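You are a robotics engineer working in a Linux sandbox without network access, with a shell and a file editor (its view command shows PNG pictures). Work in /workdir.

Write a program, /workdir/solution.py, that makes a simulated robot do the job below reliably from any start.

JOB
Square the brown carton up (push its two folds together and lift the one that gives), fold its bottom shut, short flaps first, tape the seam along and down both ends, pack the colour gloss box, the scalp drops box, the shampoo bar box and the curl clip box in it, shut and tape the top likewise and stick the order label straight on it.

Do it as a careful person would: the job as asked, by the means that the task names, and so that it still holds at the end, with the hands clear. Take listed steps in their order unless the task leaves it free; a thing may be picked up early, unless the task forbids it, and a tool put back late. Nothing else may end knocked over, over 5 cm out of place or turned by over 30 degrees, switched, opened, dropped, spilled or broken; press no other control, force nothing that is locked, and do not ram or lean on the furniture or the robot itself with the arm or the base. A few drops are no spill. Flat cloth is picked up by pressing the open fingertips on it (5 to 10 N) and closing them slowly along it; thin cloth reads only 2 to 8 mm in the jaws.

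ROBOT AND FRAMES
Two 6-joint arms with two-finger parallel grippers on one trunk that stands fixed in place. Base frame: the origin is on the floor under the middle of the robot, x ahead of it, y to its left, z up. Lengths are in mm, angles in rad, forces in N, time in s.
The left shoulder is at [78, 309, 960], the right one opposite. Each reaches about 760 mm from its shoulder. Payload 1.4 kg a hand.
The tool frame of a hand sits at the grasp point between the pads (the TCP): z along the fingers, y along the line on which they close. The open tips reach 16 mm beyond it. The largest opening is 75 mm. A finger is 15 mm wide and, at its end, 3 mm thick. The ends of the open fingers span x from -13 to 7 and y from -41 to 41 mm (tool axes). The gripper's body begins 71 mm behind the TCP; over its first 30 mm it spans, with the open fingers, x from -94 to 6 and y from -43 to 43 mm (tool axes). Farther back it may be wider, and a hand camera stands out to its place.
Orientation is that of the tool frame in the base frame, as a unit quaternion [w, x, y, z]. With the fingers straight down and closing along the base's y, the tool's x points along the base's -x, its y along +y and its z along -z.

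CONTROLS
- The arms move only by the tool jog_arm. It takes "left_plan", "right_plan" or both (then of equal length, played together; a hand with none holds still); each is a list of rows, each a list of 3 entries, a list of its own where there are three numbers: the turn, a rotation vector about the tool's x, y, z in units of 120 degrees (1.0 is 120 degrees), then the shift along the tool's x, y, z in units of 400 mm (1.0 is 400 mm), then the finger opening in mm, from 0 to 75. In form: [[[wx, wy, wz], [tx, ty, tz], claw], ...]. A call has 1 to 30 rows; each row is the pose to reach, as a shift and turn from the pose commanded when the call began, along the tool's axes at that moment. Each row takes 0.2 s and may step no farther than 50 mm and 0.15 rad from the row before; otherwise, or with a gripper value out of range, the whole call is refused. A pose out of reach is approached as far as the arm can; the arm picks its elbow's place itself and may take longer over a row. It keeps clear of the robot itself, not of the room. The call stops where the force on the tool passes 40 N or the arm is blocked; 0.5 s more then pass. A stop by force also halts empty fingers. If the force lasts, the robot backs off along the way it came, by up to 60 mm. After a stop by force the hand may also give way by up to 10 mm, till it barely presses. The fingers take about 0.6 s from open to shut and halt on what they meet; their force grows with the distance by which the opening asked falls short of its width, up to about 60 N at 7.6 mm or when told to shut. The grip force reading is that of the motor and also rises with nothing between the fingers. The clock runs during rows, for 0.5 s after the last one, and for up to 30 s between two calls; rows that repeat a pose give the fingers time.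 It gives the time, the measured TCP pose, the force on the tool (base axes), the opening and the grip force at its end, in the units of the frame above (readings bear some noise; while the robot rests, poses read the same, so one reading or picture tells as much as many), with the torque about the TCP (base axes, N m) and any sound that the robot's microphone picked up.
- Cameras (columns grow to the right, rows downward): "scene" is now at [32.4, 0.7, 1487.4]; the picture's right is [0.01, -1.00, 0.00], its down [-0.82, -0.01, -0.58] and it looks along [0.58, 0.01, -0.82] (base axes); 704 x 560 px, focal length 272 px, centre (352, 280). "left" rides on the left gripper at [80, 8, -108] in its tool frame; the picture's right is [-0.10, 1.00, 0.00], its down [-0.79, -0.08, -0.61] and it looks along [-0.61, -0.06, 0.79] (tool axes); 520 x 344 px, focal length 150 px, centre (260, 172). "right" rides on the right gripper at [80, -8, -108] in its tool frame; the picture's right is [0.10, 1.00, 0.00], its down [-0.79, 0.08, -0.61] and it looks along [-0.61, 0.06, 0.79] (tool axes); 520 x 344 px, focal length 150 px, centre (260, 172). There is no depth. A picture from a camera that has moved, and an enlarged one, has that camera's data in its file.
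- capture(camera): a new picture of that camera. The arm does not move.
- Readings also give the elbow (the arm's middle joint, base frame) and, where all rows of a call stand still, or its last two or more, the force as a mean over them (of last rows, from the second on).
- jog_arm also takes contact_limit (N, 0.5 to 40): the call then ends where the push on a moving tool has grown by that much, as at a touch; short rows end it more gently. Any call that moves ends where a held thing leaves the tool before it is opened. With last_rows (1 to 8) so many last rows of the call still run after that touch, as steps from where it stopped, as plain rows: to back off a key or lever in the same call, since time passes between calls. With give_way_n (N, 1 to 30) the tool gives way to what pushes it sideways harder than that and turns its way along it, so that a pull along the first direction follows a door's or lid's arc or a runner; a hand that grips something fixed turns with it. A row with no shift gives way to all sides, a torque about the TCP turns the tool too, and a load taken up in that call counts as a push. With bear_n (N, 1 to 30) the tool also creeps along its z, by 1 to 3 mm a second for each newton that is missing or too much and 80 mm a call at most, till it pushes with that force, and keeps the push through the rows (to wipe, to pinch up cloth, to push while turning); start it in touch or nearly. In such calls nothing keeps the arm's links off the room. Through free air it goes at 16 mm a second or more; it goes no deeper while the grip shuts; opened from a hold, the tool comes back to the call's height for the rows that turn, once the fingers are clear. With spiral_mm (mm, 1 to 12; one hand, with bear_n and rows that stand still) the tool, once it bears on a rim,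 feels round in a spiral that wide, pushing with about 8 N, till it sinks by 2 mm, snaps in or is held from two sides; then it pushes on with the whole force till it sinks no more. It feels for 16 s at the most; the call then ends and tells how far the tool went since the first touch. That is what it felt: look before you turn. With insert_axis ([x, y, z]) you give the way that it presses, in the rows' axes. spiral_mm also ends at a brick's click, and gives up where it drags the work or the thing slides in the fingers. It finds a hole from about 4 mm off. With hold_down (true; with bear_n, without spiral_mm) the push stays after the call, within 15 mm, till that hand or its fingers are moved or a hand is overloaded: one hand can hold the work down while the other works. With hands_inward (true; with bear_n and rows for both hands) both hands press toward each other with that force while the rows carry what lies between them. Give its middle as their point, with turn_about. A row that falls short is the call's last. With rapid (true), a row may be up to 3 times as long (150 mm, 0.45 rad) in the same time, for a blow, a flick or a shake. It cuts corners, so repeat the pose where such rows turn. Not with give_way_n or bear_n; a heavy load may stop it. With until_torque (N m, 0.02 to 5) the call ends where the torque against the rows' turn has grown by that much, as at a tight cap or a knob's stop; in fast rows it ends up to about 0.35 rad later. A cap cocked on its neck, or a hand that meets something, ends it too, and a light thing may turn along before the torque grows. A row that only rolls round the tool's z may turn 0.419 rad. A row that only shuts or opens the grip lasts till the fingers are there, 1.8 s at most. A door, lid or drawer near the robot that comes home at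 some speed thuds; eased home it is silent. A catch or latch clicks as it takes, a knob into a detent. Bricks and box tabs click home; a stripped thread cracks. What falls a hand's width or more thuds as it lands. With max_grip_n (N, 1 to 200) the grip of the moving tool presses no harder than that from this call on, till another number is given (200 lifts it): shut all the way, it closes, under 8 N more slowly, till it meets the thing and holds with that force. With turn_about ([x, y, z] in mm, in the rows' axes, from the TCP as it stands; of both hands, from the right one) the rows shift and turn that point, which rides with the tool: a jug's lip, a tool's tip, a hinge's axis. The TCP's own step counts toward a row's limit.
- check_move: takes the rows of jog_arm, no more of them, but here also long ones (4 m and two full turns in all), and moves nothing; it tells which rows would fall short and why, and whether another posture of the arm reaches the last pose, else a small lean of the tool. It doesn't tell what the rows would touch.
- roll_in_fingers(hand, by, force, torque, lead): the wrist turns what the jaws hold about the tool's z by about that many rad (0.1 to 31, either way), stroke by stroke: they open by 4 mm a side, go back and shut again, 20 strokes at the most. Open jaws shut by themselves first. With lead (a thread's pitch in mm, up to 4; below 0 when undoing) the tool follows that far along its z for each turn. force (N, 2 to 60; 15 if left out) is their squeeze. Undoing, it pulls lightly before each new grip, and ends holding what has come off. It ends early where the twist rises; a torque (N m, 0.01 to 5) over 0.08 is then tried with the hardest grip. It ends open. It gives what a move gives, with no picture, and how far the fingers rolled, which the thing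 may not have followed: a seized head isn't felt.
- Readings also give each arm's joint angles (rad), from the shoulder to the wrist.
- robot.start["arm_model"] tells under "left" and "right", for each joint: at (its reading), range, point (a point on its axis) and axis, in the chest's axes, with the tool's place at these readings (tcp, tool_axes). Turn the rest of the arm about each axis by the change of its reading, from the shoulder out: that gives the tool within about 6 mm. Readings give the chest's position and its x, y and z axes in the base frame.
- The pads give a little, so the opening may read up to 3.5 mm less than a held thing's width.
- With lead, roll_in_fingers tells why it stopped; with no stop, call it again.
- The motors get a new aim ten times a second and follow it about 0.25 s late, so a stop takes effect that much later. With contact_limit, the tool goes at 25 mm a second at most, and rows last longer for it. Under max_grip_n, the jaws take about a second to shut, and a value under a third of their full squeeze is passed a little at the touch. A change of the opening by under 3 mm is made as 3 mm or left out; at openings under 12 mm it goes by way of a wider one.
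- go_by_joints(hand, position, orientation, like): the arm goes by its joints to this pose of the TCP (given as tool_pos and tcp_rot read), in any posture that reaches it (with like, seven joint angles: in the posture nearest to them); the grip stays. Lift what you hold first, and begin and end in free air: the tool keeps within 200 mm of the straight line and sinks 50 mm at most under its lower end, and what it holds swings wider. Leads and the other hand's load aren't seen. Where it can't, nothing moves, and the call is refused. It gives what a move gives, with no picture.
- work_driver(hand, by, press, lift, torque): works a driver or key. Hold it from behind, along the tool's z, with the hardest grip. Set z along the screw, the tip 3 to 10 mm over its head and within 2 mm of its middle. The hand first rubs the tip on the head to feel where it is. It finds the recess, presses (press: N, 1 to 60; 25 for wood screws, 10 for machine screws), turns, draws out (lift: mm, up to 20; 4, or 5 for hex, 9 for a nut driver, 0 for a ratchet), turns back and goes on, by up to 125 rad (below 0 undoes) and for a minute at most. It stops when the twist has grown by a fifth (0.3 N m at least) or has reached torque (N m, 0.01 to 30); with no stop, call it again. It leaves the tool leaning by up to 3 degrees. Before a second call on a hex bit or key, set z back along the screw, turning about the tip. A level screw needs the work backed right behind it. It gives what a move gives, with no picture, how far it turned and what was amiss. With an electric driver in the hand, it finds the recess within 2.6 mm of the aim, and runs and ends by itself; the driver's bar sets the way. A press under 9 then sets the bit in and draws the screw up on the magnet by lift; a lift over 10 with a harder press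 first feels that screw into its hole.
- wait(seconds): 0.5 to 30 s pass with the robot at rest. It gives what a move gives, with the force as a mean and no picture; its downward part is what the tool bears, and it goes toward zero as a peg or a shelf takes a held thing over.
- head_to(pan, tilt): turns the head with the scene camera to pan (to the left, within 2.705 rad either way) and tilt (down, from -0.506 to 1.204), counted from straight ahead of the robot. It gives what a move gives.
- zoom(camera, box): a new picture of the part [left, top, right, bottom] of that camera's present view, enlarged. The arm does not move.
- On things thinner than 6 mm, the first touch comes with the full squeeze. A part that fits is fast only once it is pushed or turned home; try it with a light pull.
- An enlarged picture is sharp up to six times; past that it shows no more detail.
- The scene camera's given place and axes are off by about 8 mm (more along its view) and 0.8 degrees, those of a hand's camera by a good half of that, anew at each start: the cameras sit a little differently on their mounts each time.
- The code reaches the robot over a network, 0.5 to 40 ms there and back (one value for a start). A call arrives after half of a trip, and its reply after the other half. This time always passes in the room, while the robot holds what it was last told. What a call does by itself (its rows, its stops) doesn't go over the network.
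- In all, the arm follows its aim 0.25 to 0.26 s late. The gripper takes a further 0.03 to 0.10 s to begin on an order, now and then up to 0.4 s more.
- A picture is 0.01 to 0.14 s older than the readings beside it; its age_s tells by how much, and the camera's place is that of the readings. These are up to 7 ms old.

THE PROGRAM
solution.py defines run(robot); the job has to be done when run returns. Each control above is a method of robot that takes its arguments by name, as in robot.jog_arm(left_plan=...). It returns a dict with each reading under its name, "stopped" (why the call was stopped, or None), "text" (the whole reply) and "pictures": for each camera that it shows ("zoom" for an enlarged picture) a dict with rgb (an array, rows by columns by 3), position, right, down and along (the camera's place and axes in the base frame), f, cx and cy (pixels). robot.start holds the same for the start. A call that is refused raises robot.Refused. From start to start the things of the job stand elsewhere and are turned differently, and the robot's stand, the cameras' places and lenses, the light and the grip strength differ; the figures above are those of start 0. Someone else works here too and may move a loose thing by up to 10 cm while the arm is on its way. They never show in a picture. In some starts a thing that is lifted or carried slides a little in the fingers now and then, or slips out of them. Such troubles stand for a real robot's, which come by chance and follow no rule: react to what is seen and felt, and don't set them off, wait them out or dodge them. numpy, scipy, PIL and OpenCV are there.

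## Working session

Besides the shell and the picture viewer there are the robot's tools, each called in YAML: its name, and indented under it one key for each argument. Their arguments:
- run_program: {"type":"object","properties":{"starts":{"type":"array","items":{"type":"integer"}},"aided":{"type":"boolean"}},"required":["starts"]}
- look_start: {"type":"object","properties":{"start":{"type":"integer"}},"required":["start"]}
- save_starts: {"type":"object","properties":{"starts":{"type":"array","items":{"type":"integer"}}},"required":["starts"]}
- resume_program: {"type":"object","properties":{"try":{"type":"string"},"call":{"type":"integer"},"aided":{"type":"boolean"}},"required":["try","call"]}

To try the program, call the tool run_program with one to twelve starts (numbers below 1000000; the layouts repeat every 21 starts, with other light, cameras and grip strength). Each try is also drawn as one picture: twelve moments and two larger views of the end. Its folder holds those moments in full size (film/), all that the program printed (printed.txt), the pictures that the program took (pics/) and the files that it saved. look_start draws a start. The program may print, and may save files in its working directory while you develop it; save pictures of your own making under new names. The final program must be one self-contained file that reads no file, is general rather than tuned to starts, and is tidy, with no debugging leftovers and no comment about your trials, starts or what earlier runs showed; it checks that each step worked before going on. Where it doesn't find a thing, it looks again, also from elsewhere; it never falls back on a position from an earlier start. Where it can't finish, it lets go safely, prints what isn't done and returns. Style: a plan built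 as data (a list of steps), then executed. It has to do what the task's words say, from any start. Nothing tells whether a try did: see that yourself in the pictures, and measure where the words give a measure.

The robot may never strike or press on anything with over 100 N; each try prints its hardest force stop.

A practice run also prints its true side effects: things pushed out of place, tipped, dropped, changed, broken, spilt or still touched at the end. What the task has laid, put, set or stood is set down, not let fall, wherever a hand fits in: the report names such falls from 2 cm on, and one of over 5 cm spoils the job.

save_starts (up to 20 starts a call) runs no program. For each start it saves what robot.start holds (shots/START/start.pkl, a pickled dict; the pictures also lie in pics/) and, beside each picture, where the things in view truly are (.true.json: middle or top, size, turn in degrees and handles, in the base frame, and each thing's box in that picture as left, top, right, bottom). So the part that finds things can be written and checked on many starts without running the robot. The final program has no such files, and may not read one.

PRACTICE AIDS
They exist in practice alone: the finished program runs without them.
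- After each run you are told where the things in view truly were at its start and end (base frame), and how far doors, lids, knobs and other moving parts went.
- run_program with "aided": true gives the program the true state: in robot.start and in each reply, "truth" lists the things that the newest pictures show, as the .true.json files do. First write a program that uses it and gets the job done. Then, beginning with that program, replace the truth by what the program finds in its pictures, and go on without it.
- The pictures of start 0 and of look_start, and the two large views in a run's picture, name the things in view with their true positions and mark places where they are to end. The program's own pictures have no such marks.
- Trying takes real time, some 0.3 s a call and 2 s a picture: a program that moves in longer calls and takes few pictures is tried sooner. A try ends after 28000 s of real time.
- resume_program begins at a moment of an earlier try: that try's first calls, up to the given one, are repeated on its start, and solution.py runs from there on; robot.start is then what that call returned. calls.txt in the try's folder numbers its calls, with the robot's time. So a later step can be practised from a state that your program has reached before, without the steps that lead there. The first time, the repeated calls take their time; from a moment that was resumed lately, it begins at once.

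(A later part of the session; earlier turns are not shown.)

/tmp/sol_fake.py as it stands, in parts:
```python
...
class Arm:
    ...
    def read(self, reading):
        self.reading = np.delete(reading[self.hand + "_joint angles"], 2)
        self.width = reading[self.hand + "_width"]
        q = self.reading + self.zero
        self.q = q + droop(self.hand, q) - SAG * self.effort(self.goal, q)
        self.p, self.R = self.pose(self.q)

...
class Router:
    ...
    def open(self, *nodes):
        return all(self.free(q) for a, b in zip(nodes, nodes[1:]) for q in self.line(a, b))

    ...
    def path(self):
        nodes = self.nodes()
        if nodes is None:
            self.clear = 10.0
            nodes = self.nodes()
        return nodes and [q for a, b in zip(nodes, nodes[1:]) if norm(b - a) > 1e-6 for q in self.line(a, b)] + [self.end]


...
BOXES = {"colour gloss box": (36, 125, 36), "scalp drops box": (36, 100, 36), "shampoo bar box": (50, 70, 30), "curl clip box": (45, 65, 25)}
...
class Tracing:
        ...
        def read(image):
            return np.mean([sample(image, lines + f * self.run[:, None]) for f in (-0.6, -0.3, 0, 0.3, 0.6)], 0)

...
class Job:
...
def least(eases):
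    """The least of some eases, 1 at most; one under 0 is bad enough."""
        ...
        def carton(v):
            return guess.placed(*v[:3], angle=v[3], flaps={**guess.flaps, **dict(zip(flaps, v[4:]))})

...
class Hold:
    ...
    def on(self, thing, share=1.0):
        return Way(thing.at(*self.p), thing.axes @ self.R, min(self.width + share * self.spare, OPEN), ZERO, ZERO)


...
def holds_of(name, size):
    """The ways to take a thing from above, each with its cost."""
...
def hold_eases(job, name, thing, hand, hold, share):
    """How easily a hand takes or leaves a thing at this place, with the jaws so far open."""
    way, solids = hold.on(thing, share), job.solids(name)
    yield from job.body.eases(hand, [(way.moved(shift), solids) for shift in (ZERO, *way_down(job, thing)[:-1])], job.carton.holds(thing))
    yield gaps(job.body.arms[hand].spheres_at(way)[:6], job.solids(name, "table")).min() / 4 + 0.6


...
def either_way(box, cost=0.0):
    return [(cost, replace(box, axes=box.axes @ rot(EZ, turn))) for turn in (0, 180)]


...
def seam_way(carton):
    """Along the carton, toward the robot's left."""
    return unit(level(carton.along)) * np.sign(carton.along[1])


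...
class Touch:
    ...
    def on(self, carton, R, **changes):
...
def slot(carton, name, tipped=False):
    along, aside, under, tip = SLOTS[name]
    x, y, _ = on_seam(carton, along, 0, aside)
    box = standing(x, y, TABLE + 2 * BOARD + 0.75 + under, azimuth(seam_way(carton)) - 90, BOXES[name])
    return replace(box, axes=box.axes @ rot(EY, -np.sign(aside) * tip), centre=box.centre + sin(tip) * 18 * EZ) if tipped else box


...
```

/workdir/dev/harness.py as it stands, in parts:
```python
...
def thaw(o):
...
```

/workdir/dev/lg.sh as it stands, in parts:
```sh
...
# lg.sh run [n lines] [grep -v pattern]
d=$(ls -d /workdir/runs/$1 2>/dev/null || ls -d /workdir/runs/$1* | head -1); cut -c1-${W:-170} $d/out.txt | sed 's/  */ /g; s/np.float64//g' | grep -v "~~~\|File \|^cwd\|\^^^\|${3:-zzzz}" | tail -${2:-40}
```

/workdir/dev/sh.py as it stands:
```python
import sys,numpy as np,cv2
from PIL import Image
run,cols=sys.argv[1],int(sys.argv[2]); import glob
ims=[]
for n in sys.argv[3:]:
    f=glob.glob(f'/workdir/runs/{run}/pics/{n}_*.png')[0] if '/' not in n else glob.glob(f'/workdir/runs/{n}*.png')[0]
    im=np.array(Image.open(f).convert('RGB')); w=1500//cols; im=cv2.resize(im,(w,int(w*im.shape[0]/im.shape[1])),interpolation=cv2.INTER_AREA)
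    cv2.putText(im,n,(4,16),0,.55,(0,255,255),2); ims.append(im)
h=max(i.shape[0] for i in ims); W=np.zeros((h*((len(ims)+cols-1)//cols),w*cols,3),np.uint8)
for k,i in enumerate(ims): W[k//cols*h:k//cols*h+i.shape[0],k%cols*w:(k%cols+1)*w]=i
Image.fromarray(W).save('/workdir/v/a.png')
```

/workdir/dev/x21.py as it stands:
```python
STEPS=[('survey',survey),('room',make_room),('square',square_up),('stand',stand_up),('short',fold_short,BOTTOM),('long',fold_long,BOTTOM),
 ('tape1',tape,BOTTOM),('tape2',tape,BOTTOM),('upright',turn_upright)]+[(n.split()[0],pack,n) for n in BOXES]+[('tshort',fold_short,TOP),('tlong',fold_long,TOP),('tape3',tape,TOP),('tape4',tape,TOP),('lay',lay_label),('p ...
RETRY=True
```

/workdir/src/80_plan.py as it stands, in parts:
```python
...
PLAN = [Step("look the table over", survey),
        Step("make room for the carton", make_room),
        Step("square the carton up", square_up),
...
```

```bash
cd /workdir; sed -n 1,260p src/20_arms.py
```

```text
# ---------------------------------------------------------------- the arms

SIDE = {"left": 1, "right": -1}
OTHER = {"left": "right", "right": "left"}
DOWN = np.diag([-1.0, 1.0, -1.0])
LOW = vec(-2.583, -1.536, 0.30, -1.536, 0.035, -2.059)
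HIGH = vec(3.019, 2.059, 3.054, 1.536, 3.107, 2.059)
STIFFNESS = vec(80, 80, 80, 10, 10, 10)
FRICTION = np.radians([0.42, 1.3, 1.3, 1.4, 1.0, 0.7])
SAG = np.radians([0.04, 0.06, 0.06, 0.5, 0.9, 0.9])
UPPER_ARM, FOREARM, FOREARM_RISE = 264.0, np.hypot(245, 60), np.arctan2(60, 245)
STRETCH = 515.0
TIP = 16.0
OPEN = 75.0


def shoulder_of(hand):
    return vec(60, 300 * SIDE[hand], 960)


def inverse(hand, p, R):
    """Joint angles for a tool pose, or for the nearest one to which the arm stretches."""
    s = SIDE[hand]
    z = R[:, 2]
    w = p - 166.3 * z - 44 * R[:, 0] - shoulder_of(hand)
    yaw = np.arctan2(w[1], w[0])
    out, across = vec(np.cos(yaw), np.sin(yaw), 0), vec(-np.sin(yaw), np.cos(yaw), 0)
    pitch = np.arctan2(-z[2], z @ out)
    r, h = np.hypot(w[0], w[1]) - 20 - 74 * np.cos(pitch), w[2] + 74 * np.sin(pitch)
    r, h = vec(r, h) * min(1, STRETCH / np.hypot(r, h))
    span = np.hypot(r, h)
    shoulder = np.arctan2(r, h) - np.arccos(np.clip((UPPER_ARM**2 + span**2 - FOREARM**2) / (2 * UPPER_ARM * span), -1, 1))
    fore = FOREARM_RISE - np.arctan2(h - UPPER_ARM * np.cos(shoulder), r - UPPER_ARM * np.sin(shoulder))
    elbow = fore - shoulder + np.pi / 2
    x0 = -np.sin(pitch) * out - np.cos(pitch) * EZ
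    roll = np.arctan2(-R[:, 1] @ x0, R[:, 0] @ x0)
    return vec(-s * yaw, shoulder, elbow, pitch - fore, np.pi / 2 + s * np.arcsin(np.clip(z @ across, -1, 1)), -s * roll)


def turn_about(axis, angle):
    R, i, j = np.eye(3), (axis + 1) % 3, (axis + 2) % 3
    R[i, i] = R[j, j] = np.cos(angle)
    R[j, i] = np.sin(angle)
    R[i, j] = -R[j, i]
    return R


def chain(hand, q):
    """Tool position and axes, and a point on and the direction of each joint's axis."""
    s = SIDE[hand]
    R0 = turn_about(2, -s * q[0])
    R1 = R0 @ turn_about(1, q[1])
    R2 = R1 @ turn_about(1, q[2] - np.pi / 2)
    R3 = R2 @ turn_about(1, q[3])
    R4 = R3 @ turn_about(2, s * (q[4] - np.pi / 2))
    R5 = R4 @ turn_about(0, -s * q[5])
    base = shoulder_of(hand)
    shoulder = base + 20 * R0[:, 0]
    elbow = shoulder + UPPER_ARM * R1[:, 2]
    wrist = elbow + R2 @ vec(245, 0, 60)
    hub = wrist + 74 * R3[:, 0]
    tcp = hub + R5 @ vec(166.3, 0, -44)
    axes = np.array([-s * EZ, R0[:, 1], R0[:, 1], R0[:, 1], s * R3[:, 2], -s * R4[:, 0]])
    return tcp, np.column_stack([-R5[:, 2], R5[:, 1], R5[:, 0]]), np.array([base, shoulder, elbow, wrist, hub, hub]), axes


def jacobian(hand, q):
    tcp, _, points, axes = chain(hand, q)
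    return np.vstack([np.cross(axes, tcp - points).T / 1000, axes.T])


def droop(hand, q):
    """How far the gears, behind the readings, give way to the arm's own weight."""
    tcp, R, points, axes = chain(hand, q)
    centres = [*(points[1:4] + points[2:5]) / 2, tcp + R @ vec(-40, 0, -110)]
    torque = np.zeros(6)
    for centre, weight, joints in zip(centres, (12.8, 9.8, 4.4, 7.4), (2, 3, 4, 6)):
        torque[:joints] += (axes * np.cross((centre - points) / 1000, -weight * EZ)).sum(1)[:joints]
    return SAG * torque


@dataclass
class Way:
    """A waypoint: TCP position, tool axes, opening, and the force and torque to exert there. None keeps the last."""
    p: np.ndarray = None
    R: np.ndarray = None
    grip: float = None
    force: np.ndarray = None
    torque: np.ndarray = None

    def after(self, last):
        return replace(last, **{k: v for k, v in vars(self).items() if v is not None})

    def toward(self, other, f):
        R = self.R @ Rotation.from_rotvec(rotvec(self.R.T @ other.R) * f).as_matrix()
        return Way(self.p + f * (other.p - self.p), R, other.grip,
                   self.force + f * (other.force - self.force), self.torque + f * (other.torque - self.torque))

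    def moved(self, shift, force=None):
        return replace(self, p=self.p + shift, force=self.force if force is None else force)

    @property
    def tip(self):
        return self.p + TIP * self.R[:, 2]


def tip_at(point, R, grip=0.0, force=ZERO):
    return Way(point - TIP * R[:, 2], R, grip, force, np.cross(TIP * R[:, 2], force) / 1000)


def touching(point, way, R, push=0.0):
    """The shut fingertips' foremost corner on a face, pushing this way into it; a push under 0 is a gap of so many mm."""
    corner = vec(-2.5, 0, 0) + vec(6.5, 3, 0) * np.clip(5 * way @ R, -1, 1)
    return tip_at(point - R @ corner - max(-push, 0) * way, R, force=max(push, 0) * way)


@dataclass
class Load:
    """What a hand holds, in tool axes: its weight, its centre of mass and spheres that wrap it."""
    weight: float = 0.0
    centre: np.ndarray = field(default_factory=lambda: ZERO)
    spheres: np.ndarray = field(default_factory=lambda: np.empty((0, 4)))


@lru_cache(maxsize=None)
def hand_spheres(hand, grip):
    """Spheres that wrap the fingers (from the tips on), the gripper and its camera, in tool axes."""
    finger = [(-3, 2, 11, 6), (-3, 3, 0, 8), (-5, 5, -15, 10), (-6, 7, -34, 12), (-24, 7, -38, 11), (-8, 11, -56, 15), (-34, 11, -58, 15), (-60, 9, -63, 12)]
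    fingers = [(x, s * (grip / 2 + y), z, r) for x, y, z, r in finger for s in (1, -1)]
    body = [(x, y, -88, 22) for x in (-76, -44, -12) for y in (-26, 0, 26)]
    camera = [(80, 8 * SIDE[hand], -108, 20), (52, 4 * SIDE[hand], -112, 14), (22, 0, -112, 16)]
    return np.array(fingers + body + camera, float)


class Arm:
    """One arm's true state, and what its soft joints must be told to get where they should be.

    Apart from what they sag, its true joint angles lie by zero off their readings, and the whole arm by shift off its drawing.
    """

    def __init__(self, hand, reading):
        self.hand, self.zero, self.shift = hand, np.zeros(6), ZERO
        self.sense = np.zeros(6, int)
        self.load = Load()
        self.goal = Way(None, DOWN, OPEN, ZERO, ZERO)
        self.read(reading)
        self.command = self.reading.copy()
        self.relax()

    def relax(self):
        """Aim at where the tool is, with no push, and forget what was learnt about friction."""
        self.goal = Way(self.p, self.R, self.goal.grip, ZERO, ZERO)
        self.band = np.array([-FRICTION, FRICTION])

    def read(self, reading):
        self.reading = np.delete(reading[self.hand + "_joint angles"], 2)
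        self.width = reading[self.hand + "_width"]
        q = self.reading + self.zero
        self.q = q + droop(self.hand, q) - SAG * self.effort(self.goal, q)
        self.p, self.R = self.pose(self.q)

    def pose(self, q):
        p, R = chain(self.hand, q)[:2]
        return p + self.shift, R

    def solve(self, way):
        return inverse(self.hand, way.p - self.shift, way.R)

    def margin(self, way):
        """How far the joint nearest to a limit is from it at this waypoint; 50 mm short of full stretch count as a radian."""
        q = self.solve(way)
        span = (UPPER_ARM + FOREARM) * np.cos((q[2] - FOREARM_RISE) / 2)
        return float(min((q - self.zero - LOW).min(), (HIGH + self.zero - q).min(), (STRETCH - 0.5 - span) / 50))

    @property
    def tip(self):
        return self.p + TIP * self.R[:, 2]

    @property
    def tool(self):
        return Solid(self.p, self.R, ZERO)

    def spheres(self, q, grip, loaded=True):
        tcp, R, (_, shoulder, elbow, wrist, hub, _), axes = chain(self.hand, q)
        local = np.vstack([hand_spheres(self.hand, round(grip)), (self.load if loaded else Load()).spheres])
        motors = [(*(hub + 41 * R[:, 2]), 36), (*hub, 40)] + [(*(wrist + f * (hub - wrist) + 65 * SIDE[self.hand] * axes[4]), 45) for f in (1.15, 0.55)]
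        forearm = [(*(wrist + f * (elbow - wrist)), r) for f, r in ((0, 54), (0.25, 46), (0.5, 48), (0.75, 58), (1, 58))]
        upper_arm = [(*(elbow + f * (shoulder - elbow)), 55) for f in (0.25, 0.5)]
        return np.vstack([np.column_stack([tcp + local[:, :3] @ R.T, local[:, 3]]), motors, forearm, upper_arm]) + np.r_[self.shift, 0]

    def spheres_at(self, way):
        return self.spheres(self.solve(way), way.grip)

    def claims(self, way):
        """Its spheres at this waypoint as it truly stands, but for the fingertips, and as it is told to stand."""
        q = self.solve(way)
        return self.spheres(q, way.grip)[6:], self.spheres(q + self.lead(way, q), way.grip, loaded=False) - np.r_[self.shift, 0]

    def effort(self, way, q):
        """The joints' torques that bear the load and exert the force wanted."""
        up = self.load.weight * EZ
        return jacobian(self.hand, q).T @ np.r_[way.force + up, way.torque + np.cross(way.R @ self.load.centre / 1000, up)]

    def lead(self, way, q):
        """By how much a command must differ from the true joint angles, were there no friction."""
        return self.effort(way, q) * (1 / STIFFNESS + SAG) - droop(self.hand, q) - self.zero

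    def commands(self, ways):
        """Joint commands that lead the waypoints by what friction and force take."""
        at, out = self.q.copy(), []
        for way in ways:
            q = self.solve(way)
            moves = np.abs(q - at) > 0.0015
            self.sense = np.where(moves, np.sign(q - at), self.sense).astype(int)
            at = np.where(moves, q, at)
            friction = np.where(self.sense > 0, self.band[1], np.where(self.sense < 0, self.band[0], 0))
            out.append(np.clip(at + friction + self.lead(way, q), LOW + 0.015, HIGH - 0.015))
        return out

    def learn(self, before):
        """After a move through free air: take the lag of each joint that slid as its friction."""
        lag = self.command - self.q - self.lead(self.goal, self.q)
        short = (self.solve(self.goal) - self.q) * self.sense > 0
        for j, sense in enumerate(self.sense):
            if sense and (short[j] or abs(self.q[j] - before[j]) > 0.003):
                self.band[int(sense > 0), j] = sense * np.clip(sense * lag[j], 0, 2.2 * FRICTION[j])

    def miss(self):
        return norm(self.p - self.goal.p), np.degrees(norm(rotvec(self.R.T @ self.goal.R)))


def apart(a, b):
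    """The gap between two sets of spheres."""
    return float((np.linalg.norm(a[:, None, :3] - b[None, :, :3], axis=2) - a[:, None, 3] - b[None, :, 3]).min())


def leeway(one, other):
    """The gap between two arms' claims. The robot refuses commands that would bring the links of one, its last spheres, near the other."""
    return min(apart(one[0], other[0]), apart(one[1][-11:], other[1]), apart(one[1], other[1][-11:]))


class Router:
    """Finds a way through free air for one arm, in joint space."""
    STRIDE = 0.06
    ROOM = vec(0.15, 0.15, 0.45, 0.12, 0.25, 0.12)

    def __init__(self, arm, goal, solids, other=None):
        self.arm, self.solids, self.other = arm, solids, other
        self.clear = 28.0
        self.grips = {arm.goal.grip, goal.grip}
        self.start, self.end = arm.solve(arm.goal), arm.solve(goal)
        self.ends = [(s[:, :3], self.gaps(s)) for s in map(self.spheres, (self.start, self.end))]

    def spheres(self, q):
        return np.vstack([self.arm.spheres(q, grip) for grip in self.grips])

    def gaps(self, spheres):
        gap = gaps(spheres, self.solids)
        if self.other is not None:
            between = np.linalg.norm(spheres[:, None, :3] - self.other[None, :, :3], axis=2) - self.other[None, :, 3]
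```

```bash
cd /workdir; ls runs/112_start107/pics | awk -F_ '{print $1"_"$2}' | sed 's/\..*//' | sort -u | tr '\n' ' ' | cut -c1-1500; echo; grep -nE "^(70[0-9]|71[01]) " runs/112_start107/calls.txt | cut -c1-100; tail -32 runs/112_start105/out.txt | cut -c1-200
```

```text
000_left 000_right 000_scene 006_scene 007_zoom 008_zoom 009_zoom 014_left 019_left 024_left 029_left 034_left 040_left 045_left 051_left 056_left 061_left 070_right 075_right 082_right 088_right 094_right 099_right 104_right 109_right 114_right 118_right 122_scene 123_zoom 125_zoom 126_zoom 127_zoom 134_zoom 146_left 158_zoom 165_zoom 176_left 187_zoom 188_zoom 189_zoom 202_zoom 226_zoom 233_zoom 234_zoom 250_zoom 251_zoom 258_zoom 281_zoom 288_zoom 314_zoom 319_zoom 331_zoom 342_zoom 369_zoom 382_zoom 388_zoom 414_zoom 415_zoom 419_zoom 433_zoom 436_zoom 442_zoom 459_zoom 466_zoom 480_zoom 485_right 497_scene 498_zoom 504_zoom 512_right 526_zoom 527_zoom 531_zoom 532_zoom 547_zoom 565_zoom 578_zoom 581_zoom 589_zoom 602_zoom 607_right 619_zoom 625_zoom 633_right 645_zoom 646_zoom 651_zoom 652_zoom 666_zoom 667_zoom 680_zoom 694_zoom 695_zoom 696_zoom 708_zoom 711_zoom 718_zoom 731_left 764_zoom 765_left 766_right 780_left 793_zoom 797_zoom 801_zoom 806_zoom 818_zoom 823_zoom 827_zoom 832_zoom 842_zoom 846_zoom 850_zoom 855_zoom 865_zoom 869_zoom 874_zoom 879_zoom 889_zoom 893_zoom 897_zoom 902_zoom 912_zoom 916_zoom 920_zoom 925_zoom 

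700:700 1395.5 s jog_arm
701:701 1397.8 s jog_arm
702:702 1399.8 s jog_arm
703:703 1400.9 s jog_arm
704:704 1402.0 s jog_arm
705:705 1404.6 s jog_arm
706:706 1405.7 s jog_arm
707:707 1406.9 s jog_arm
708:708 1406.9 s zoom
709:709 1407.0 s capture
710:710 1407.0 s capture
711:711 1407.8 s go_by_joints
   confirm [544.7 231.   57.5] 0.16
   confirm [582.2 222.5 -26.4] 0.55
   confirm [577.4 221.   46.1] 0.63
   confirm [778.2 117.2 -75. ] 0.0
   confirm [559.5 237.2  58. ] 0.34
   confirm [587.8 208.2  25.2] 0.64
   confirm [584.2 193.  102.1] 0.52
   confirm [527.3 166.3  82.5] 0.52
   confirm [540.4 227.4  57.2] 0.13
   confirm [577.6 229.1 -21.7] 0.61
   confirm [578.4 232.7  46.4] 0.58
   confirm [736.2 117.2  20. ] 0.0
MISHAP shampoo the shampoo bar box is not to be seen # 1073
  seen #1084 [479.5 -13.5 789.8] psi=-74.8 ang=90.6 fb=90 rb=90 bb=90 lb=90 s=[0.56, 0.56] moved=[0. 0.] 0.0
  TRUE  #1084 [483.3 -18.4 789.9] psi=-72.3 ang=90.6  up=[0.1 0. ] n=1
   confirm [545.  239.   54.7] 0.15
   confirm [582.  222.8 -27.2] 0.38
   confirm [585.1 217.4  20.2] 0.56
   confirm [607.6 105.4 -91.5] 0.51
   confirm [540.4 224.1  56.3] 0.18
   confirm [577.7 220.9  42.3] 0.65
   confirm [577.7 221.3  45. ] 0.65
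   confirm [778.2 117.2 -75. ] 0.0
   confirm [559.7 236.1  59.5] 0.35
   confirm [602.9 207.9  49.6] 0.51
   confirm [587.6 206.7  24.4] 0.64
   confirm [527.7 164.3  83. ] 0.51
   confirm [544.2 231.1  57.2] 0.15
   confirm [581.9 225.8 -23.3] 0.62
   confirm [582.4 227.   44.4] 0.61
   confirm [748.2  81.2  20. ] 0.0
MISHAP shampoo the shampoo bar box is not to be seen # 1099
```

```bash
cd /workdir; python3 dev/sh.py 112_start107 2 764 765; grep -nE "^carry|MISHAP|TEXT|reseat|lift" runs/112_start105/out.txt | cut -c1-200 | tail -22; ls runs/112_start105/pics | grep png | tail -14 | tr '\n' ' '
```

```text
236:  lift #499 t=982.2 r tip=[ 549.3 -551.8  807.3] e=[ 3.1 -1.2  3.9] re=[-0.3 -0.5  0.4] w=21.8
247:  lift #529 t=1026.8 r tip=[ 495.  -546.4  807.1] e=[-2.8  0.7 -1.9] re=[-0.3  0.6 -0.1] w=21.8
252:   reseat 0 [-1.2  0.7 -0.9] [ 0.1 -0.7  0.2] 0.81
265:   reseat 0 [-0.  -0.2 -1. ] [ 0.2 -0.  -0. ] 0.69
303:  lift #650 t=1250.2 r tip=[ 497.7 -546.5  805. ] e=[-1.3  0.7 -4.4] re=[-0.3  0.2 -0.1] w=21.8
308:   reseat 0 [-1.3  0.9  4.3] [ 0.1 -1.6  0.3] 0.81
321:   reseat 0 [-0.1 -0.1 -3.4] [ 0.1 -1.9  0.2] 0.69
395:MISHAP upright the carton does not tip over # 805
431:carry colour gloss box left [  0.  -26.2  14.3] [0.0, -0.71, -0.71] [458.5 217.7   6.7] -> [514.4 -50.   14.9]
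435:  lift #885 t=1676.5 l tip=[456.7 178.9 814.3] e=[-2.2  0.8 -3.3] re=[ 0.2 -0.2  0.1] w=35.4
437:   reseat 0 [-1.9 -1.1 -0.1] [-0.2 -1.4 -0.2] 1.24
450:carry scalp drops box left [ 0.  18.7 14.3] [0.0, 0.71, -0.71] [652.  241.7 -76.5] -> [ 466.5  -71.1 -165.3]
455:  lift #926 t=1739.6 l tip=[678.7 250.5 802.4] e=[-3.2  2.2 -9.3] re=[0.1 0.9 0.2] w=35.2
456:   reseat 0 [ 0.  -2.3  4. ] [-0.5  7.8 -0.6] 1.18
469:carry shampoo bar box left [ 0.  -9.7 11.3] [0.0, -0.71, -0.71] [538.1 285.9  67.4] -> [521.3 -64.3  15.2]
473:  lift #966 t=1802.4 l tip=[556.8 278.3 810.7] e=[ 0.4 -0.   1.7] re=[-0.1 -0.4  0. ] w=49.3
477:MISHAP shampoo a hand has run into something or lost its hold # 970
496:MISHAP shampoo the shampoo bar box is not to be seen # 995
515:MISHAP shampoo the shampoo bar box is not to be seen # 1021
534:MISHAP shampoo the shampoo bar box is not to be seen # 1047
553:MISHAP shampoo the shampoo bar box is not to be seen # 1073
572:MISHAP shampoo the shampoo bar box is not to be seen # 1099
891_zoom.png 903_zoom.png 916_zoom.png 917_zoom.png 918_zoom.png 931_zoom.png 934_zoom.png 942_zoom.png 952_left.png 969_zoom.png 970_zoom.png 974_zoom.png 980_zoom.png 994_left.png 
```

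View /workdir/v/a.png

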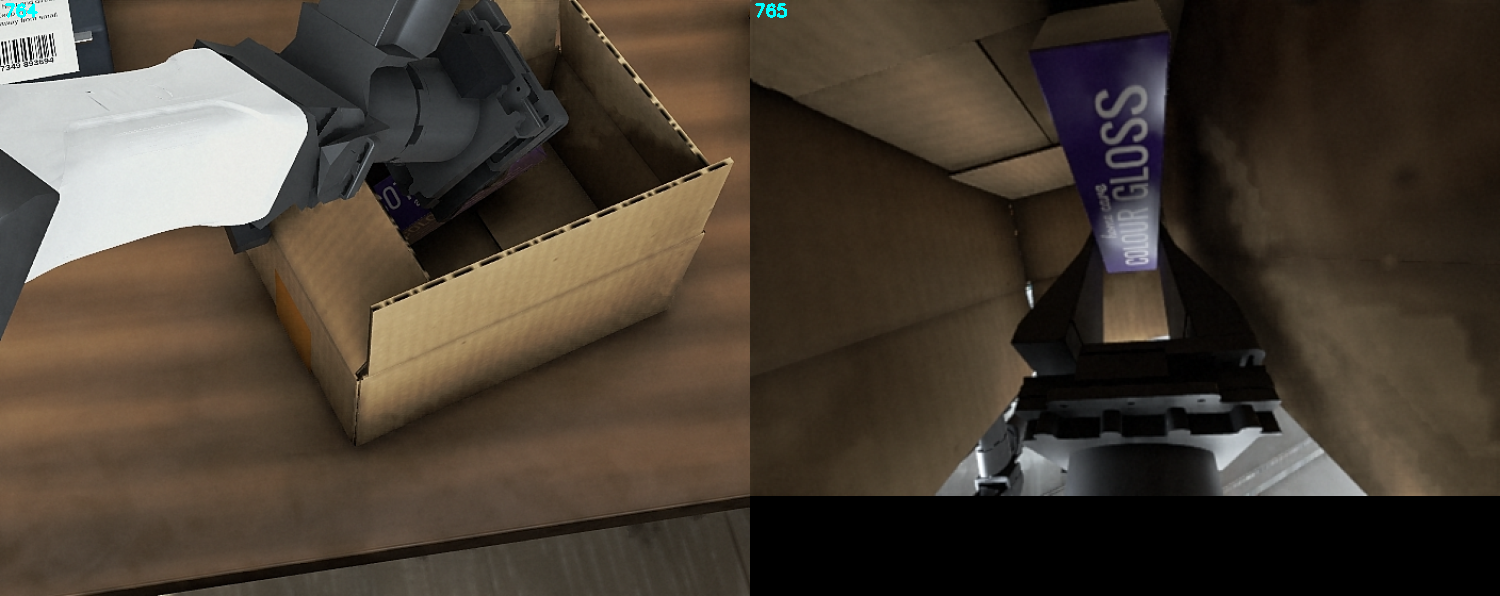

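```bash
cd /workdir; sed -n 260,487p src/20_arms.py
```

```text
            between = np.linalg.norm(spheres[:, None, :3] - self.other[None, :, :3], axis=2) - self.other[None, :, 3]
            gap = np.minimum(gap, between.min(1) - spheres[:, 3] - 15)
        return gap

    def free(self, q):
        """Clear of everything; near either end of the way, by as little as the end itself is."""
        spheres = self.spheres(q)
        need = np.min([gap - 4 + 0.15 * np.linalg.norm(spheres[:, :3] - at, axis=1) for at, gap in self.ends], 0)
        return bool((self.gaps(spheres) >= np.minimum(need, self.clear)).all())

    def within(self, q):
        """Well off the joints' limits and off full stretch."""
        return np.clip(q, LOW + self.arm.zero + self.ROOM, HIGH + self.arm.zero - self.ROOM * vec(1, 1, 0.3, 1, 1, 1))

    def line(self, a, b):
        n = int(np.abs(b - a).max() / self.STRIDE) + 1
        return [a + (b - a) * k / n for k in range(1, n + 1)]

    def open(self, *nodes):
        return all(self.free(q) for a, b in zip(nodes, nodes[1:]) for q in self.line(a, b))

    def retreats(self, q):
        """Postures that lie a clear stretch up or back from this one."""
        p, R = self.arm.pose(q)
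        shifts = [d * r for r in (50, 110, 180) for d in (EZ, -R[:, 2], unit(EZ - R[:, 2]))]
        postures = (self.within(self.arm.solve(Way(p + shift, R))) for shift in shifts)
        return [q] + [r for r in postures if self.open(q, r)]

    def nodes(self):
        if self.open(self.start, self.end):
            return [self.start, self.end]
        firsts, lasts = self.retreats(self.start), self.retreats(self.end)

        def length(vias):
            return np.abs(np.diff([self.start, *vias, self.end], axis=0)).max(1).sum()

        for vias in sorted(product(firsts, lasts), key=length)[:40]:
            if self.open(*vias):
                return [self.start, *vias, self.end]
        rng = np.random.default_rng(0)
        for spread in np.linspace(0.2, 1.0, 250):
            a, b = firsts[rng.integers(len(firsts))], lasts[rng.integers(len(lasts))]
            via = self.within(a + rng.random() * (b - a) + spread * rng.normal(size=6) * vec(0.7, 0.6, 0.6, 0.8, 0.6, 0.4))
            if self.free(via) and self.open(a, via, b):
                return [self.start, a, via, b, self.end]
        return None

    def path(self):
        nodes = self.nodes()
        if nodes is None:
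            self.clear = 10.0
            nodes = self.nodes()
        return nodes and [q for a, b in zip(nodes, nodes[1:]) if norm(b - a) > 1e-6 for q in self.line(a, b)] + [self.end]


class Body:
    """Moves the two arms."""

    def __init__(self, robot):
        self.robot = robot
        self.last = robot.start
        self.arms = {hand: Arm(hand, self.last) for hand in SIDE}
        self.left, self.right = self.arms["left"], self.arms["right"]

    def take(self, reply):
        self.last = reply
        for arm in self.arms.values():
            arm.read(reply)
        return reply

    def spheres(self):
        return np.vstack([arm.spheres(arm.q, arm.width, loaded=False) for arm in self.arms.values()])

    def wait(self, seconds):
        self.take(self.robot.wait(seconds=seconds))

    def play(self, rows, **options):
        """Send joint commands with openings, cut up to suit the limits of a row and of a call."""
        def told(h, q):
            return chain(h, q)[:2]

        poses = {h: [told(h, self.arms[h].command) + (None, self.arms[h].command)] for h in rows}
        for row in zip(*rows.values()):
            parts = 1
            for h, (q, _) in zip(rows, row):
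                (p, R), (p0, R0) = told(h, q), poses[h][-1][:2]
                parts = max(parts, int(norm(p - p0) / 46) + 1, int(norm(rotvec(R0.T @ R)) / 0.14) + 1)
            for h, (q, grip) in zip(rows, row):
                poses[h] += [told(h, part) + (grip, part) for part in np.linspace(poses[h][-1][3], q, parts + 1)[1:]]
        done, total = 0, len(poses[next(iter(rows))]) - 1
        while done < total:
            end = done + 1
            while end < min(done + 30, total) and all(np.trace(ps[done][1].T @ ps[end + 1][1]) > -0.5 for ps in poses.values()):
                end += 1
            plans = {}
            for h, ps in poses.items():
                p0, R0 = ps[done][:2]
                plans[h + "_plan"] = [[(rotvec(R0.T @ R) / np.radians(120)).tolist(), (R0.T @ (p - p0) / 400).tolist(), float(grip)]
                                      for p, R, grip, _ in ps[done + 1:end + 1]]
            reply = self.take(self.robot.jog_arm(**plans, **options))
            cut_short = reply["stopped"] or "out of reach" in reply["text"]
            for h, ps in poses.items():
                self.arms[h].command = self.arms[h].reading.copy() if cut_short else ps[end][3]
            if cut_short:
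                raise Failed("a hand has run into something or lost its hold") if reply["stopped"] else Crowded("the arms are in each other's way")
            done = end

    def move(self, left=None, right=None, step=35, turn=7, hold=0, exact=0, **options):
        """Straight from waypoint to waypoint, by at most step and turn a row; with exact, set right at the end so many times."""
        paths = {}
        for h, ways in (("left", left), ("right", right)):
            if ways is not None:
                paths[h] = [self.arms[h].goal]
                for way in ways if isinstance(ways, list) else [ways]:
                    paths[h].append(way.after(paths[h][-1]))
        fine = {h: [] for h in paths}
        for i in range(1, max(map(len, paths.values()))):
            legs = {h: (path[min(i - 1, len(path) - 1)], path[min(i, len(path) - 1)]) for h, path in paths.items()}
            n = max(int(max(norm(b.p - a.p) / step, np.degrees(norm(rotvec(a.R.T @ b.R))) / turn, norm(b.force - a.force) / 3) - 1e-6) + 1
                    for a, b in legs.values())
            for h, (a, b) in legs.items():
                fine[h] += [a.toward(b, k / n) for k in range(1, n + 1)]
        for _ in range(exact + 1):
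            before, rows = {h: self.arms[h].q.copy() for h in fine}, {}
            for h, ways in fine.items():
                ways = ways + ways[-1:] * max(hold, 2 if exact else 0)
                rows[h] = list(zip(self.arms[h].commands(ways), (way.grip for way in ways)))
                self.arms[h].goal = ways[-1]
            self.play(rows, **options)
            for h in fine:
                if exact and self.arms[h].miss()[0] < 20 and self.arms[h].margin(self.arms[h].goal) > 0.02:
                    self.arms[h].learn(before[h])
            if all(off < 1.5 and turned < 0.7 for off, turned in (self.arms[h].miss() for h in fine)):
                break
            fine = {h: ways[-1:] for h, ways in fine.items()}

    def back_off(self, hand, solids):
        """Up and away from the work, whichever way that the robot allows keeps the hand clearest of it and of the other arm."""
        arm, other = self.arms[hand], self.arms[OTHER[hand]]
        beside, told = other.claims(other.goal), chain(hand, arm.command)[1]

        def room(shift):
            ways = [arm.goal.moved(f * shift) for f in (0.15, 0.3, 0.5, 0.75, 1)]
            return sum(np.minimum(gaps(arm.spheres_at(way), solids), 10).sum() + min(leeway(arm.claims(way), beside), 45)
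                       + 200 * min(arm.margin(way) - 0.05, 0) for way in ways) + shift[2] / 10

        if gaps(arm.spheres_at(arm.goal), solids).min() < 20 or leeway(arm.claims(arm.goal), beside) < 40:
            shifts = [70 * way for way in map(unit, grid((-2, 3, 1), (-2, 3, 1), (1, 4, 2))) if way @ arm.R[:, 2] < 0.25]
            for shift in sorted(shifts, key=room, reverse=True):
                if "would meet" not in self.robot.check_move(**{hand + "_plan": [[[0, 0, 0], (shift @ told / 400).tolist(), arm.goal.grip]]})["text"]:
                    return self.move(**{hand: arm.goal.moved(shift)}, step=12)

    def follow(self, paths, goals, exact):
        """Along paths in joint space, all ending together."""
        n = max(len(path) for path in paths.values()) * 2 // 3 + 1
        ways = {}
        for h, path in paths.items():
            ways[h] = [Way(*self.arms[h].pose(path[int(np.ceil(len(path) * k / n)) - 1]), goals[h].grip if 3 * k > n else None, ZERO, ZERO)
                       for k in range(1, n)] + [goals[h]]
        self.move(**ways, step=46, turn=8)
        for h in paths:
            self.remind(h)
        if any(self.arms[h].miss()[0] > 45 for h in paths):
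            raise Failed("an arm was held up on its way")
        if exact:
            self.move(**{h: Way() for h in paths}, exact=exact)

    def remind(self, hand):
        """Give the arm its command as a whole, since rows only tell it how far to go on."""
        q = self.arms[hand].command
        p, R = chain(hand, q)[:2]
        with suppress(self.robot.Refused):
            self.take(self.robot.go_by_joints(hand=hand, position=p.tolist(), like=np.insert(q, 2, 0).tolist(),
                                              orientation=np.roll(Rotation.from_matrix(R).as_quat(), 1).tolist()))

    def halt(self, hand):
        """Stay where the hand is, and stop pushing."""
        arm = self.arms[hand]
        arm.command = arm.reading.copy()
        self.remind(hand)
        arm.relax()

    def routes(self, solids, goals):
        """The legs that take the hands to their goals, each a path for one hand or, where they stay well apart, for both."""
        if len(goals) == 2:
            paths = {h: Router(self.arms[h], goals[h], solids).path() for h in goals}
            if all(paths.values()) and all(apart(*(self.arms[h].spheres(path[int(f * (len(path) - 1))], goals[h].grip) for h, path in paths.items())) > 70
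                                           for f in np.linspace(0, 1, 25)):
                return [paths]
        for order in (list(goals), list(goals)[::-1])[:len(goals)]:
            there, legs = {h: arm.spheres_at(arm.goal) for h, arm in self.arms.items()}, []
            for h in order:
                legs.append({h: Router(self.arms[h], goals[h], solids, there[OTHER[h]]).path()})
                there[h] = self.arms[h].spheres_at(goals[h])
            if all(path for leg in legs for path in leg.values()):
                return legs
        raise Crowded("no free way for the arm")

    def travel(self, solids, exact=0, **goals):
        """Through free air, round the solids and round each other; hands that are hemmed in back off first."""
        goals = {h: way.after(replace(self.arms[h].goal, force=ZERO, torque=ZERO)) for h, way in goals.items()}
        for last_try in (False, False, True):
            try:
                for paths in self.routes(solids, goals):
                    self.follow(paths, goals, exact)
                return
            except Crowded:
                if last_try:
                    raise
            for hand in goals:
                self.halt(hand)
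            for hand in goals:
                with suppress(Crowded):
                    self.back_off(hand, solids)

    def eases(self, hand, stations, snug=False):
        """How comfortably the arm takes these waypoints, each among its solids: 1 with room to spare, 0 at a limit or in touch.

        The fingertips may touch, and the rest of the fingers needs less room than the hand; in a snug place, hardly any.
        """
        arm = self.arms[hand]
        for way, _ in stations:
            yield arm.margin(way) / 0.3
        for way, solids in stations:
            gap = gaps(arm.spheres(arm.solve(way), way.grip, loaded=False), solids)
            yield min(gap[6:16].min() / 12 + 0.8 * snug, gap[16:].min() / 25)
```

```bash
cd /workdir; grep -hE "^carry .* -> \[ *[0-9.]+ +-[0-9.]+ " runs/112_start*/out.txt | grep -v gun | awk '{print $2,$5,$6,$7,$8,$9,$10,$11,$12}' | sed 's/\] \[[0-9 ]*[0-9][0-9][0-9].*//' | sort | uniq -c | sort -k2,2 -k1,1nr | head -40
mkdir -p /tmp/h; cat src/[1-8]*.py dev/harness.py dev/x21.py > /tmp/h/hsol.py
cat > /tmp/h/pk.py <<'E'
import sys,os,pickle,base64; sys.path.insert(0,'/tmp/h'); os.chdir('/tmp/h')
from hsol import *
def state(run,step):
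    n,s=open(f'/workdir/runs/{run}/state_{step}.txt').read().split()
    return thaw(pickle.loads(base64.b64decode(s))[2])
job=state('112_start106','colour')
for name in BOXES:
    out=[]
    for _,goal in either_way(slot(job.carton,name,True)):
        for cost,hold in holds_of(name,goal.size):
            e=least(hold_eases(job,name,goal,'left',hold,.25))
            w=hold.on(goal,.25); d=seam_way(job.carton)
            out.append((e-cost,e,round((w.tip-job.carton.centre)@d),round(np.degrees(np.arcsin(w.R[:,2]@d))),round(w.R[:,0]@d,1),[round(x,2) for x in hold_eases(job,name,goal,'left',hold,.25)]))
    print(name)
    for o in sorted(out,key=lambda o:-o[0])[:10:2]: print('  ',round(o[0],2),round(o[1],2),*o[2:])
E
python3 /tmp/h/pk.py | sed 's/np.float64//g; s/[()]//g'; grep -n "def seam_way" -A16 src/*.py | cut -d- -f3- | head -30
```

```text
     11 colour left [ 0. -26.2 14.3] [0.0, -0.71, -0.71]
      5 colour left [ 0. 26.2 14.3] [0.0, 0.71, -0.71]
      3 curl left [ 0. 1.3 11.1] [0.0, 0.53, -0.85]
      2 curl left [ 0. -1.3 11.1] [0.0, -0.53, -0.85]
      2 curl left [ 0. -8.2 8.8] [0.0, -0.71, -0.71]
      1 curl left [0. 8.2 8.8] [0.0, 0.71, -0.71
      1 curl left [0. 8.2 8.8] [0.0, 0.71, -0.71] [
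      3 scalp left [ 0. -18.7 14.3] [0.0, -0.71, -0.71]
      3 scalp left [ 0. -6.5 16.6] [0.0, -0.53, -0.85]
      2 scalp left [ 0. 18.7 14.3] [0.0, 0.71, -0.71]
      2 scalp left [ 0. 6.5 16.6] [0.0, 0.53, -0.85]
      5 shampoo left [ 0. -9.7 11.3] [0.0, -0.71, -0.71]
      3 shampoo left [ 0. -2. 13.6] [0.0, -0.53, -0.85]
      2 shampoo left [ 0. 9.7 11.3] [0.0, 0.71, -0.71]
colour gloss box
   0.16 0.34 -80 -45 0.7 [3.6, 2.72, 3.27, 3.62, 0.34, 2.37, 0.74, 0.51, 4.47]
   0.08 0.18 -61 -32 0.8 [2.78, 0.72, 2.15, 2.7, 0.38, 3.46, 1.49, 0.18, 4.55]
   -0.03 -0.03 -42 0 1.0 [-0.03, -0.31, -0.04, -0.03, -0.48, 3.28, 1.96, 0.98, 4.8]
   -0.05 -0.03 -42 -10 1.0 [-0.03, -0.03, -0.03, -0.03, 0.12, 3.94, 2.52, 0.96, 5.6]
   -0.05 -0.03 -42 10 1.0 [-0.03, -0.72, -0.47, -0.21, -0.83, 2.28, 0.99, 0.33, 3.17]
scalp drops box
   0.17 0.27 -65 -32 0.8 [2.82, 0.77, 2.21, 2.74, 0.38, 3.43, 1.48, 0.27, 4.55]
   0.16 0.34 -80 -45 0.7 [3.72, 2.91, 3.45, 3.7, 0.34, 2.29, 0.65, 0.44, 4.47]
   -0.03 -0.03 -50 0 1.0 [-0.03, -0.52, -0.25, -0.03, -0.66, 3.21, 0.65, -0.44, -1.18]
   -0.05 -0.03 -50 -10 1.0 [-0.03, -0.09, -0.03, -0.03, -0.1, 3.74, 1.77, 0.66, 2.26]
   -0.05 -0.03 -50 10 1.0 [-0.03, -0.92, -0.66, -0.41, -0.9, 2.26, 0.55, -0.74, -0.51]
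shampoo bar box
   0.39 0.5 -71 -32 0.8 [2.54, 0.67, 2.06, 2.63, 0.5, 3.41, 1.54, 0.57, 2.92]
   0.29 0.46 -81 -45 0.7 [3.61, 2.87, 3.39, 3.72, 0.46, 2.25, 0.71, 0.57, 2.79]
   0.19 0.39 -81 -56 0.6 [3.83, 3.79, 3.79, 3.79, 0.39, 1.24, 0.44, 0.39, 2.66]
   0.09 0.15 -60 -32 0.8 [2.82, 1.23, 2.42, 2.9, 0.53, 3.3, 1.33, 0.15, 2.92]
   0.02 0.15 -71 -45 0.7 [3.82, 3.1, 3.6, 3.92, 0.46, 2.09, 0.35, 0.15, 2.79]
curl clip box
   0.29 0.4 -70 -32 0.8 [2.5, 0.64, 2.01, 2.6, 0.4, 3.09, 1.24, 0.46, 2.7]
   0.15 0.33 -80 -45 0.7 [3.59, 2.99, 3.49, 3.56, 0.33, 1.92, 0.46, 0.39, 2.58]
   0.06 0.25 -80 -56 0.6 [3.42, 3.38, 3.38, 3.38, 0.25, 0.9, 0.27, 0.25, 2.44]
   0.02 0.07 -60 -32 0.8 [2.76, 1.16, 2.38, 2.85, 0.4, 2.98, 1.02, 0.07, 2.7]
   -0.03 -0.03 -60 0 1.0 [-0.03, -0.5, -0.23, -0.03, -0.69, 2.81, 0.48, -0.25, -0.33]
src/70_carton.py:301:def seam_way(carton):
    """Along the carton, toward the robot's left."""
    return unit(level(carton.along)) * np.sign(carton.along[1])


def nearest_yaw(carton, yaw):
    return carton.yaw + wrap(yaw - carton.yaw, 180)


def tipping(start):
    """The carton tips away from the robot onto its next face, held by its end walls near their upper far corner."""
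    axis = seam_way(start)
    away = np.cross(axis, EZ)

    def extent(carton):
        spread = np.vstack([solid.corners() for solid in carton.solids()])
        return (spread @ away).max(), spread[spread[:, 2] < TABLE + 1.5] @ away
```

```bash
cd /workdir; for d in runs/09[0-9]_* runs/10[0-9]_* runs/11[0-2]_*; do f=$d/printed.txt; [ -f $f ] || continue; m=$(grep -E "^(room|make room|colour|scalp|shampoo|curl|pack the)[^:]*: " $f | sed 's/ for the carton//; s/a hand has run into something or lost its hold/LOST/' | uniq -c | tr -s ' ' | tr '\n' ';' | cut -c1-230); [ -n "$m" ] && echo "$(basename $d) $m"; done; echo; for d in runs/09[0-9]_* runs/10[0-9]_* runs/11[0-2]_*; do [ -f $d/state_curl.txt ] && echo -n "$(basename $d) "; done | wc -w; cat src/45_fit.py | sed -n 150,263p
```

```text
090_start37  1 room: LOST;
090_start42  4 room: the boxes do not get out of the way;
096_start55  1 room: the fingers do not get round the shampoo bar box;
096_start56  1 room: the shampoo bar box is no longer where it was;
100_start57  1 room: the curl clip box is not in the fingers;
100_start60  1 colour: the fingers do not get round the colour gloss box;
100_start63  1 room: the shampoo bar box is no longer where it was;
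100_start66  1 scalp: the scalp drops box does not get down to its place; 1 curl: the curl clip box does not get down to its place;
100_start67  1 colour: LOST; 1 shampoo: LOST; 1 curl: the curl clip box is no longer where it was;
100_start68  1 room: LOST; 1 curl: the curl clip box does not get down to its place;
103_start73  1 room: the curl clip box is no longer where it was;
103_start75  1 room: the shampoo bar box is no longer where it was;
103_start76  1 shampoo: LOST;
103_start78  1 scalp: LOST; 1 scalp: the scalp drops box is no longer where it was;
103_start84  1 shampoo: the shampoo bar box does not get down to its place;
108_start82  1 curl: the curl clip box is no longer where it was;
108_start85  1 colour: LOST; 1 curl: the fingers do not get round the curl clip box;
108_start86  1 scalp: the scalp drops box does not get down to its place;
108_start88  1 colour: the colour gloss box is no longer where it was;
108_start90  1 scalp: LOST; 1 scalp: the scalp drops box is no longer where it was;
108_start92  1 room: the scalp drops box is no longer where it was;
110_start100  4 pack the colour gloss box: the colour gloss box does not get down to its place;
110_start101  1 make room: the shampoo bar box is no longer where it was;
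110_start96  1 pack the shampoo bar box: the shampoo bar box is no longer where it was;
111_start94  1 room: the fingers do not get round the shampoo bar box;
112_start101  1 colour: the colour gloss box does not get down to its place; 5 colour: the carton is not as it should be;
112_start105  1 room: the fingers do not get round the scalp drops box; 1 shampoo: LOST; 5 shampoo: the shampoo bar box is not to be seen;
112_start107  1 colour: the colour gloss box does not get down to its place; 5 colour: the carton is not as it should be;
112_start108  1 colour: the colour gloss box is no longer where it was;
112_start98  3 colour: the colour gloss box does not get down to its place;

54
        place = np.clip(offsets + self.span, 0, 2 * self.span - 1e-6)
        low, rows = place.astype(int), np.arange(len(self.owner))
        return self.profiles[rows, low] * (1 - place + low) + self.profiles[rows, low + 1] * (place - low)


def fit(shape, guess, doubt, pictures, others=(), tint=None, reaches=(30, 10, 4)):
    """The values, within some of their doubt of the guess, for which the edges of shape's solids lie on edges in the pictures.

    It also gives how well they then do, about 0.2 where there is nothing and over 0.5 where the thing is.
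    """
    rng, x, doubt = np.random.default_rng(0), np.zeros(len(guess)), vec(*doubt)
    for reach in reaches:
        tracings = [Tracing(picture, shape(guess + x * doubt), list(others), tint, reach) for picture in pictures]
        nudged = [shape(guess + (x + 0.01 * step) * doubt) for step in np.eye(len(x))]
        slopes = [np.array([tracing.offsets(solids) / 0.01 for solids in nudged]) for tracing in tracings]
        spread = np.minimum(1.5, 0.6 / (np.hstack([np.abs(slope) / tracing.span for slope, tracing in zip(slopes, tracings)]).max(1, initial=1e-6)))
        best = np.zeros(len(x))
        for size in np.geomspace(1, 0.04, 22):
            trials = best + size * spread * rng.normal(size=(160, len(x))) * (rng.random((160, len(x))) < rng.random((160, 1))**2 + 1 / len(x))
            trials[0] = best
            score = sum(tracing.scores(trials @ slope).sum(1) for slope, tracing in zip(slopes, tracings))
            best = trials[np.argmax(score - 0.5 * ((x + trials)**2).sum(1))]
        x = x + best
    scores = np.concatenate([tracing.scores(best @ slope) for slope, tracing in zip(slopes, tracings)])
    return guess + x * doubt, float(scores.sum() / (len(scores) + 10))


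def block(centre, size, kind=Solid, axes=np.eye(3)):
    return kind(vec(*centre), axes, vec(*size))


@dataclass
class Kind:
    """What a thing looks like, and how well its edges must fit for it to count as seen.

    Its parts are given in its own axes: those that show, those that have its tint, and those that take room.
    """
    size: tuple
    tint: callable = None
    sure: float = 0.8
    foot: float = TABLE
    yaws: range = range(-90, 90, 5)
    shown: list = None
    tinted: list = None
    bulk: list = None

    def __post_init__(self):
        self.shown = self.shown or [block(ZERO, self.size)]
        self.tinted, self.bulk = self.tinted or self.shown, self.bulk or self.shown

    def at(self, x, y, yaw, rise=0.0):
        return standing(x, y, self.foot + rise, yaw, self.size)

    def parts(self, place):
        return [self.at(*place).bears(part) for part in self.shown]

    def guesses(self, area, picture):
        """Places in the area where it may be; each is tried again by itself, as the camera sees it from there."""
        parts = [self.at(0, 0, 0).bears(part) for part in self.tinted]
        return [again for place in spots(picture, self.tint, parts, area, self.yaws)
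                for again in spots(picture, self.tint, parts, round_about(place, 30), self.yaws)[:1]]

    def confirm(self, place, pictures, others):
        """Its place (x, y, yaw, and if given its rise) near this one, as the pictures show it; None if it is not there."""
        place, score = fit(self.parts, place, (6, 6, 3, 4)[:len(place)], pictures, others, self.tint, (14, 7, 3))
        log('   confirm', place, round(score, 2))
        return place if score > self.sure else None

    def leads(self, area, pictures, others):
        """Batches of places where it may be, the likeliest first: by its tint, by its edges alone, and by its tint in the other pictures."""
        first, middle = pictures[0], vec(*np.mean(area, 1), 0)
        guesses = self.guesses(area, first)
        yield guesses
        yield [place + vec(0, 0, turn * self.yaws.step) for place in guesses[:2] for turn in (-12, -6, 6, 12, 18)]
        yield [middle + sweep(first, edge_maps(first), self.parts(middle), others, middle, int(np.ptp(area, axis=1).mean() / 2), self.yaws)]
        yield from (self.guesses(area, picture) for picture in pictures[1::2])

    def seek(self, area, pictures, others):
        """Its place in this area; None if it is not there."""
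        reach = np.clip(max(self.size) / 6, 20, 60)
        for starts in self.leads(area, pictures, others):
            rough = [fit(self.parts, place, (reach / 2, reach / 2, 2 * self.yaws.step), pictures[:1] + pictures[1::3], others, self.tint, (reach, reach / 3, 6))
                     for place in starts]
            found = self.confirm(max(rough, key=lambda pair: pair[1])[0], pictures, others) if rough else None
            if found is not None:
                return found
        return None


FLAT = Carton(ZERO, np.column_stack([EY, EZ, EX]), 2.0)
FLAT_KIND = Kind((LENGTH, WIDTH, 0), cardboard, 0.5, 0.0, range(45, 136, 5), FLAT.placed(0, 0, 0).solids())
GUN_RED = [block((-90, -17.5, -1), (128, 25, 22)), block(ROLL + 24 * EZ, (75, 75, 1), Drum)]
EASEL = block((-29, 0, 0), (2, 420, 297), axes=rot(EY, 27))
KINDS = {
    **{name: Kind(size, hued(*tint)) for (name, size), tint in zip(BOXES.items(), ((264, 18, 0.3), (145, 28, 0.14), (56, 11, 0.35, 0.1), (322, 27, 0.17, 0)))},
    GUN: Kind((307, 125, 58), hued(0, 12, 0.45), 0.68, yaws=range(-180, 180, 5), tinted=GUN_RED,
              shown=GUN_RED + [block(ROLL, (107, 107, 48), Drum), block(ROLLER, (24, 24, 54), Drum), block(ROLL + 26 * EZ, (28, 28, 5), Drum)],
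              bulk=[block((-90, -17.5, -4), (128, 25, 40)), block(ROLL, (100, 100, 58)), block((110, -35, 0), (87, 55, 58))]),
    LABEL: Kind((114, 76, 0.8), white, 0.9, TABLE + 74.6),
    "label feeder": Kind((118, 120, 75)),
    "leaflet": Kind((193, 420, 265), white, 0.6, yaws=range(-30, 31, 3), shown=[EASEL], tinted=[block((-45, 0, -125), (110, 430, 2))],
                    bulk=[replace(EASEL, size=vec(8, 420, 297)), block((67, 0, 0), (60, 420, 265))]),
    "table": Kind((700, 1200, 25), hued(27, 13, 0.38), 0.45, TABLE - 25, range(-2, 3))}


def kind_for(name, thing):
    """A box looks as its present size has it, whichever face it lies on."""
    return Kind(tuple(thing.size), KINDS[name].tint) if name in BOXES else KINDS[name]


def bulk_of(name, thing):
    return [thing.bears(part) for part in kind_for(name, thing).bulk]
```

```bash
cd /workdir; ls runs/112_start105/pics | grep png | grep -E "^10[0-9][0-9]" | head -20 | tr '\n' ' '; python3 dev/sh.py 112_start105 2 $(ls runs/112_start105/pics | grep png | grep -E "^10[0-9][0-9]" | sed 's/_.*//' | sed -n '5p;8p;10p;11p')
```

```text
1011_zoom.png 1012_zoom.png 1016_zoom.png 1022_zoom.png 1030_zoom.png 1031_left.png 1032_right.png 1042_zoom.png 1043_zoom.png 1047_zoom.png 1051_zoom.png 1058_zoom.png 1069_zoom.png 1070_zoom.png 1074_zoom.png 1078_zoom.png 1084_zoom.png 1095_zoom.png 1096_zoom.png 
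```

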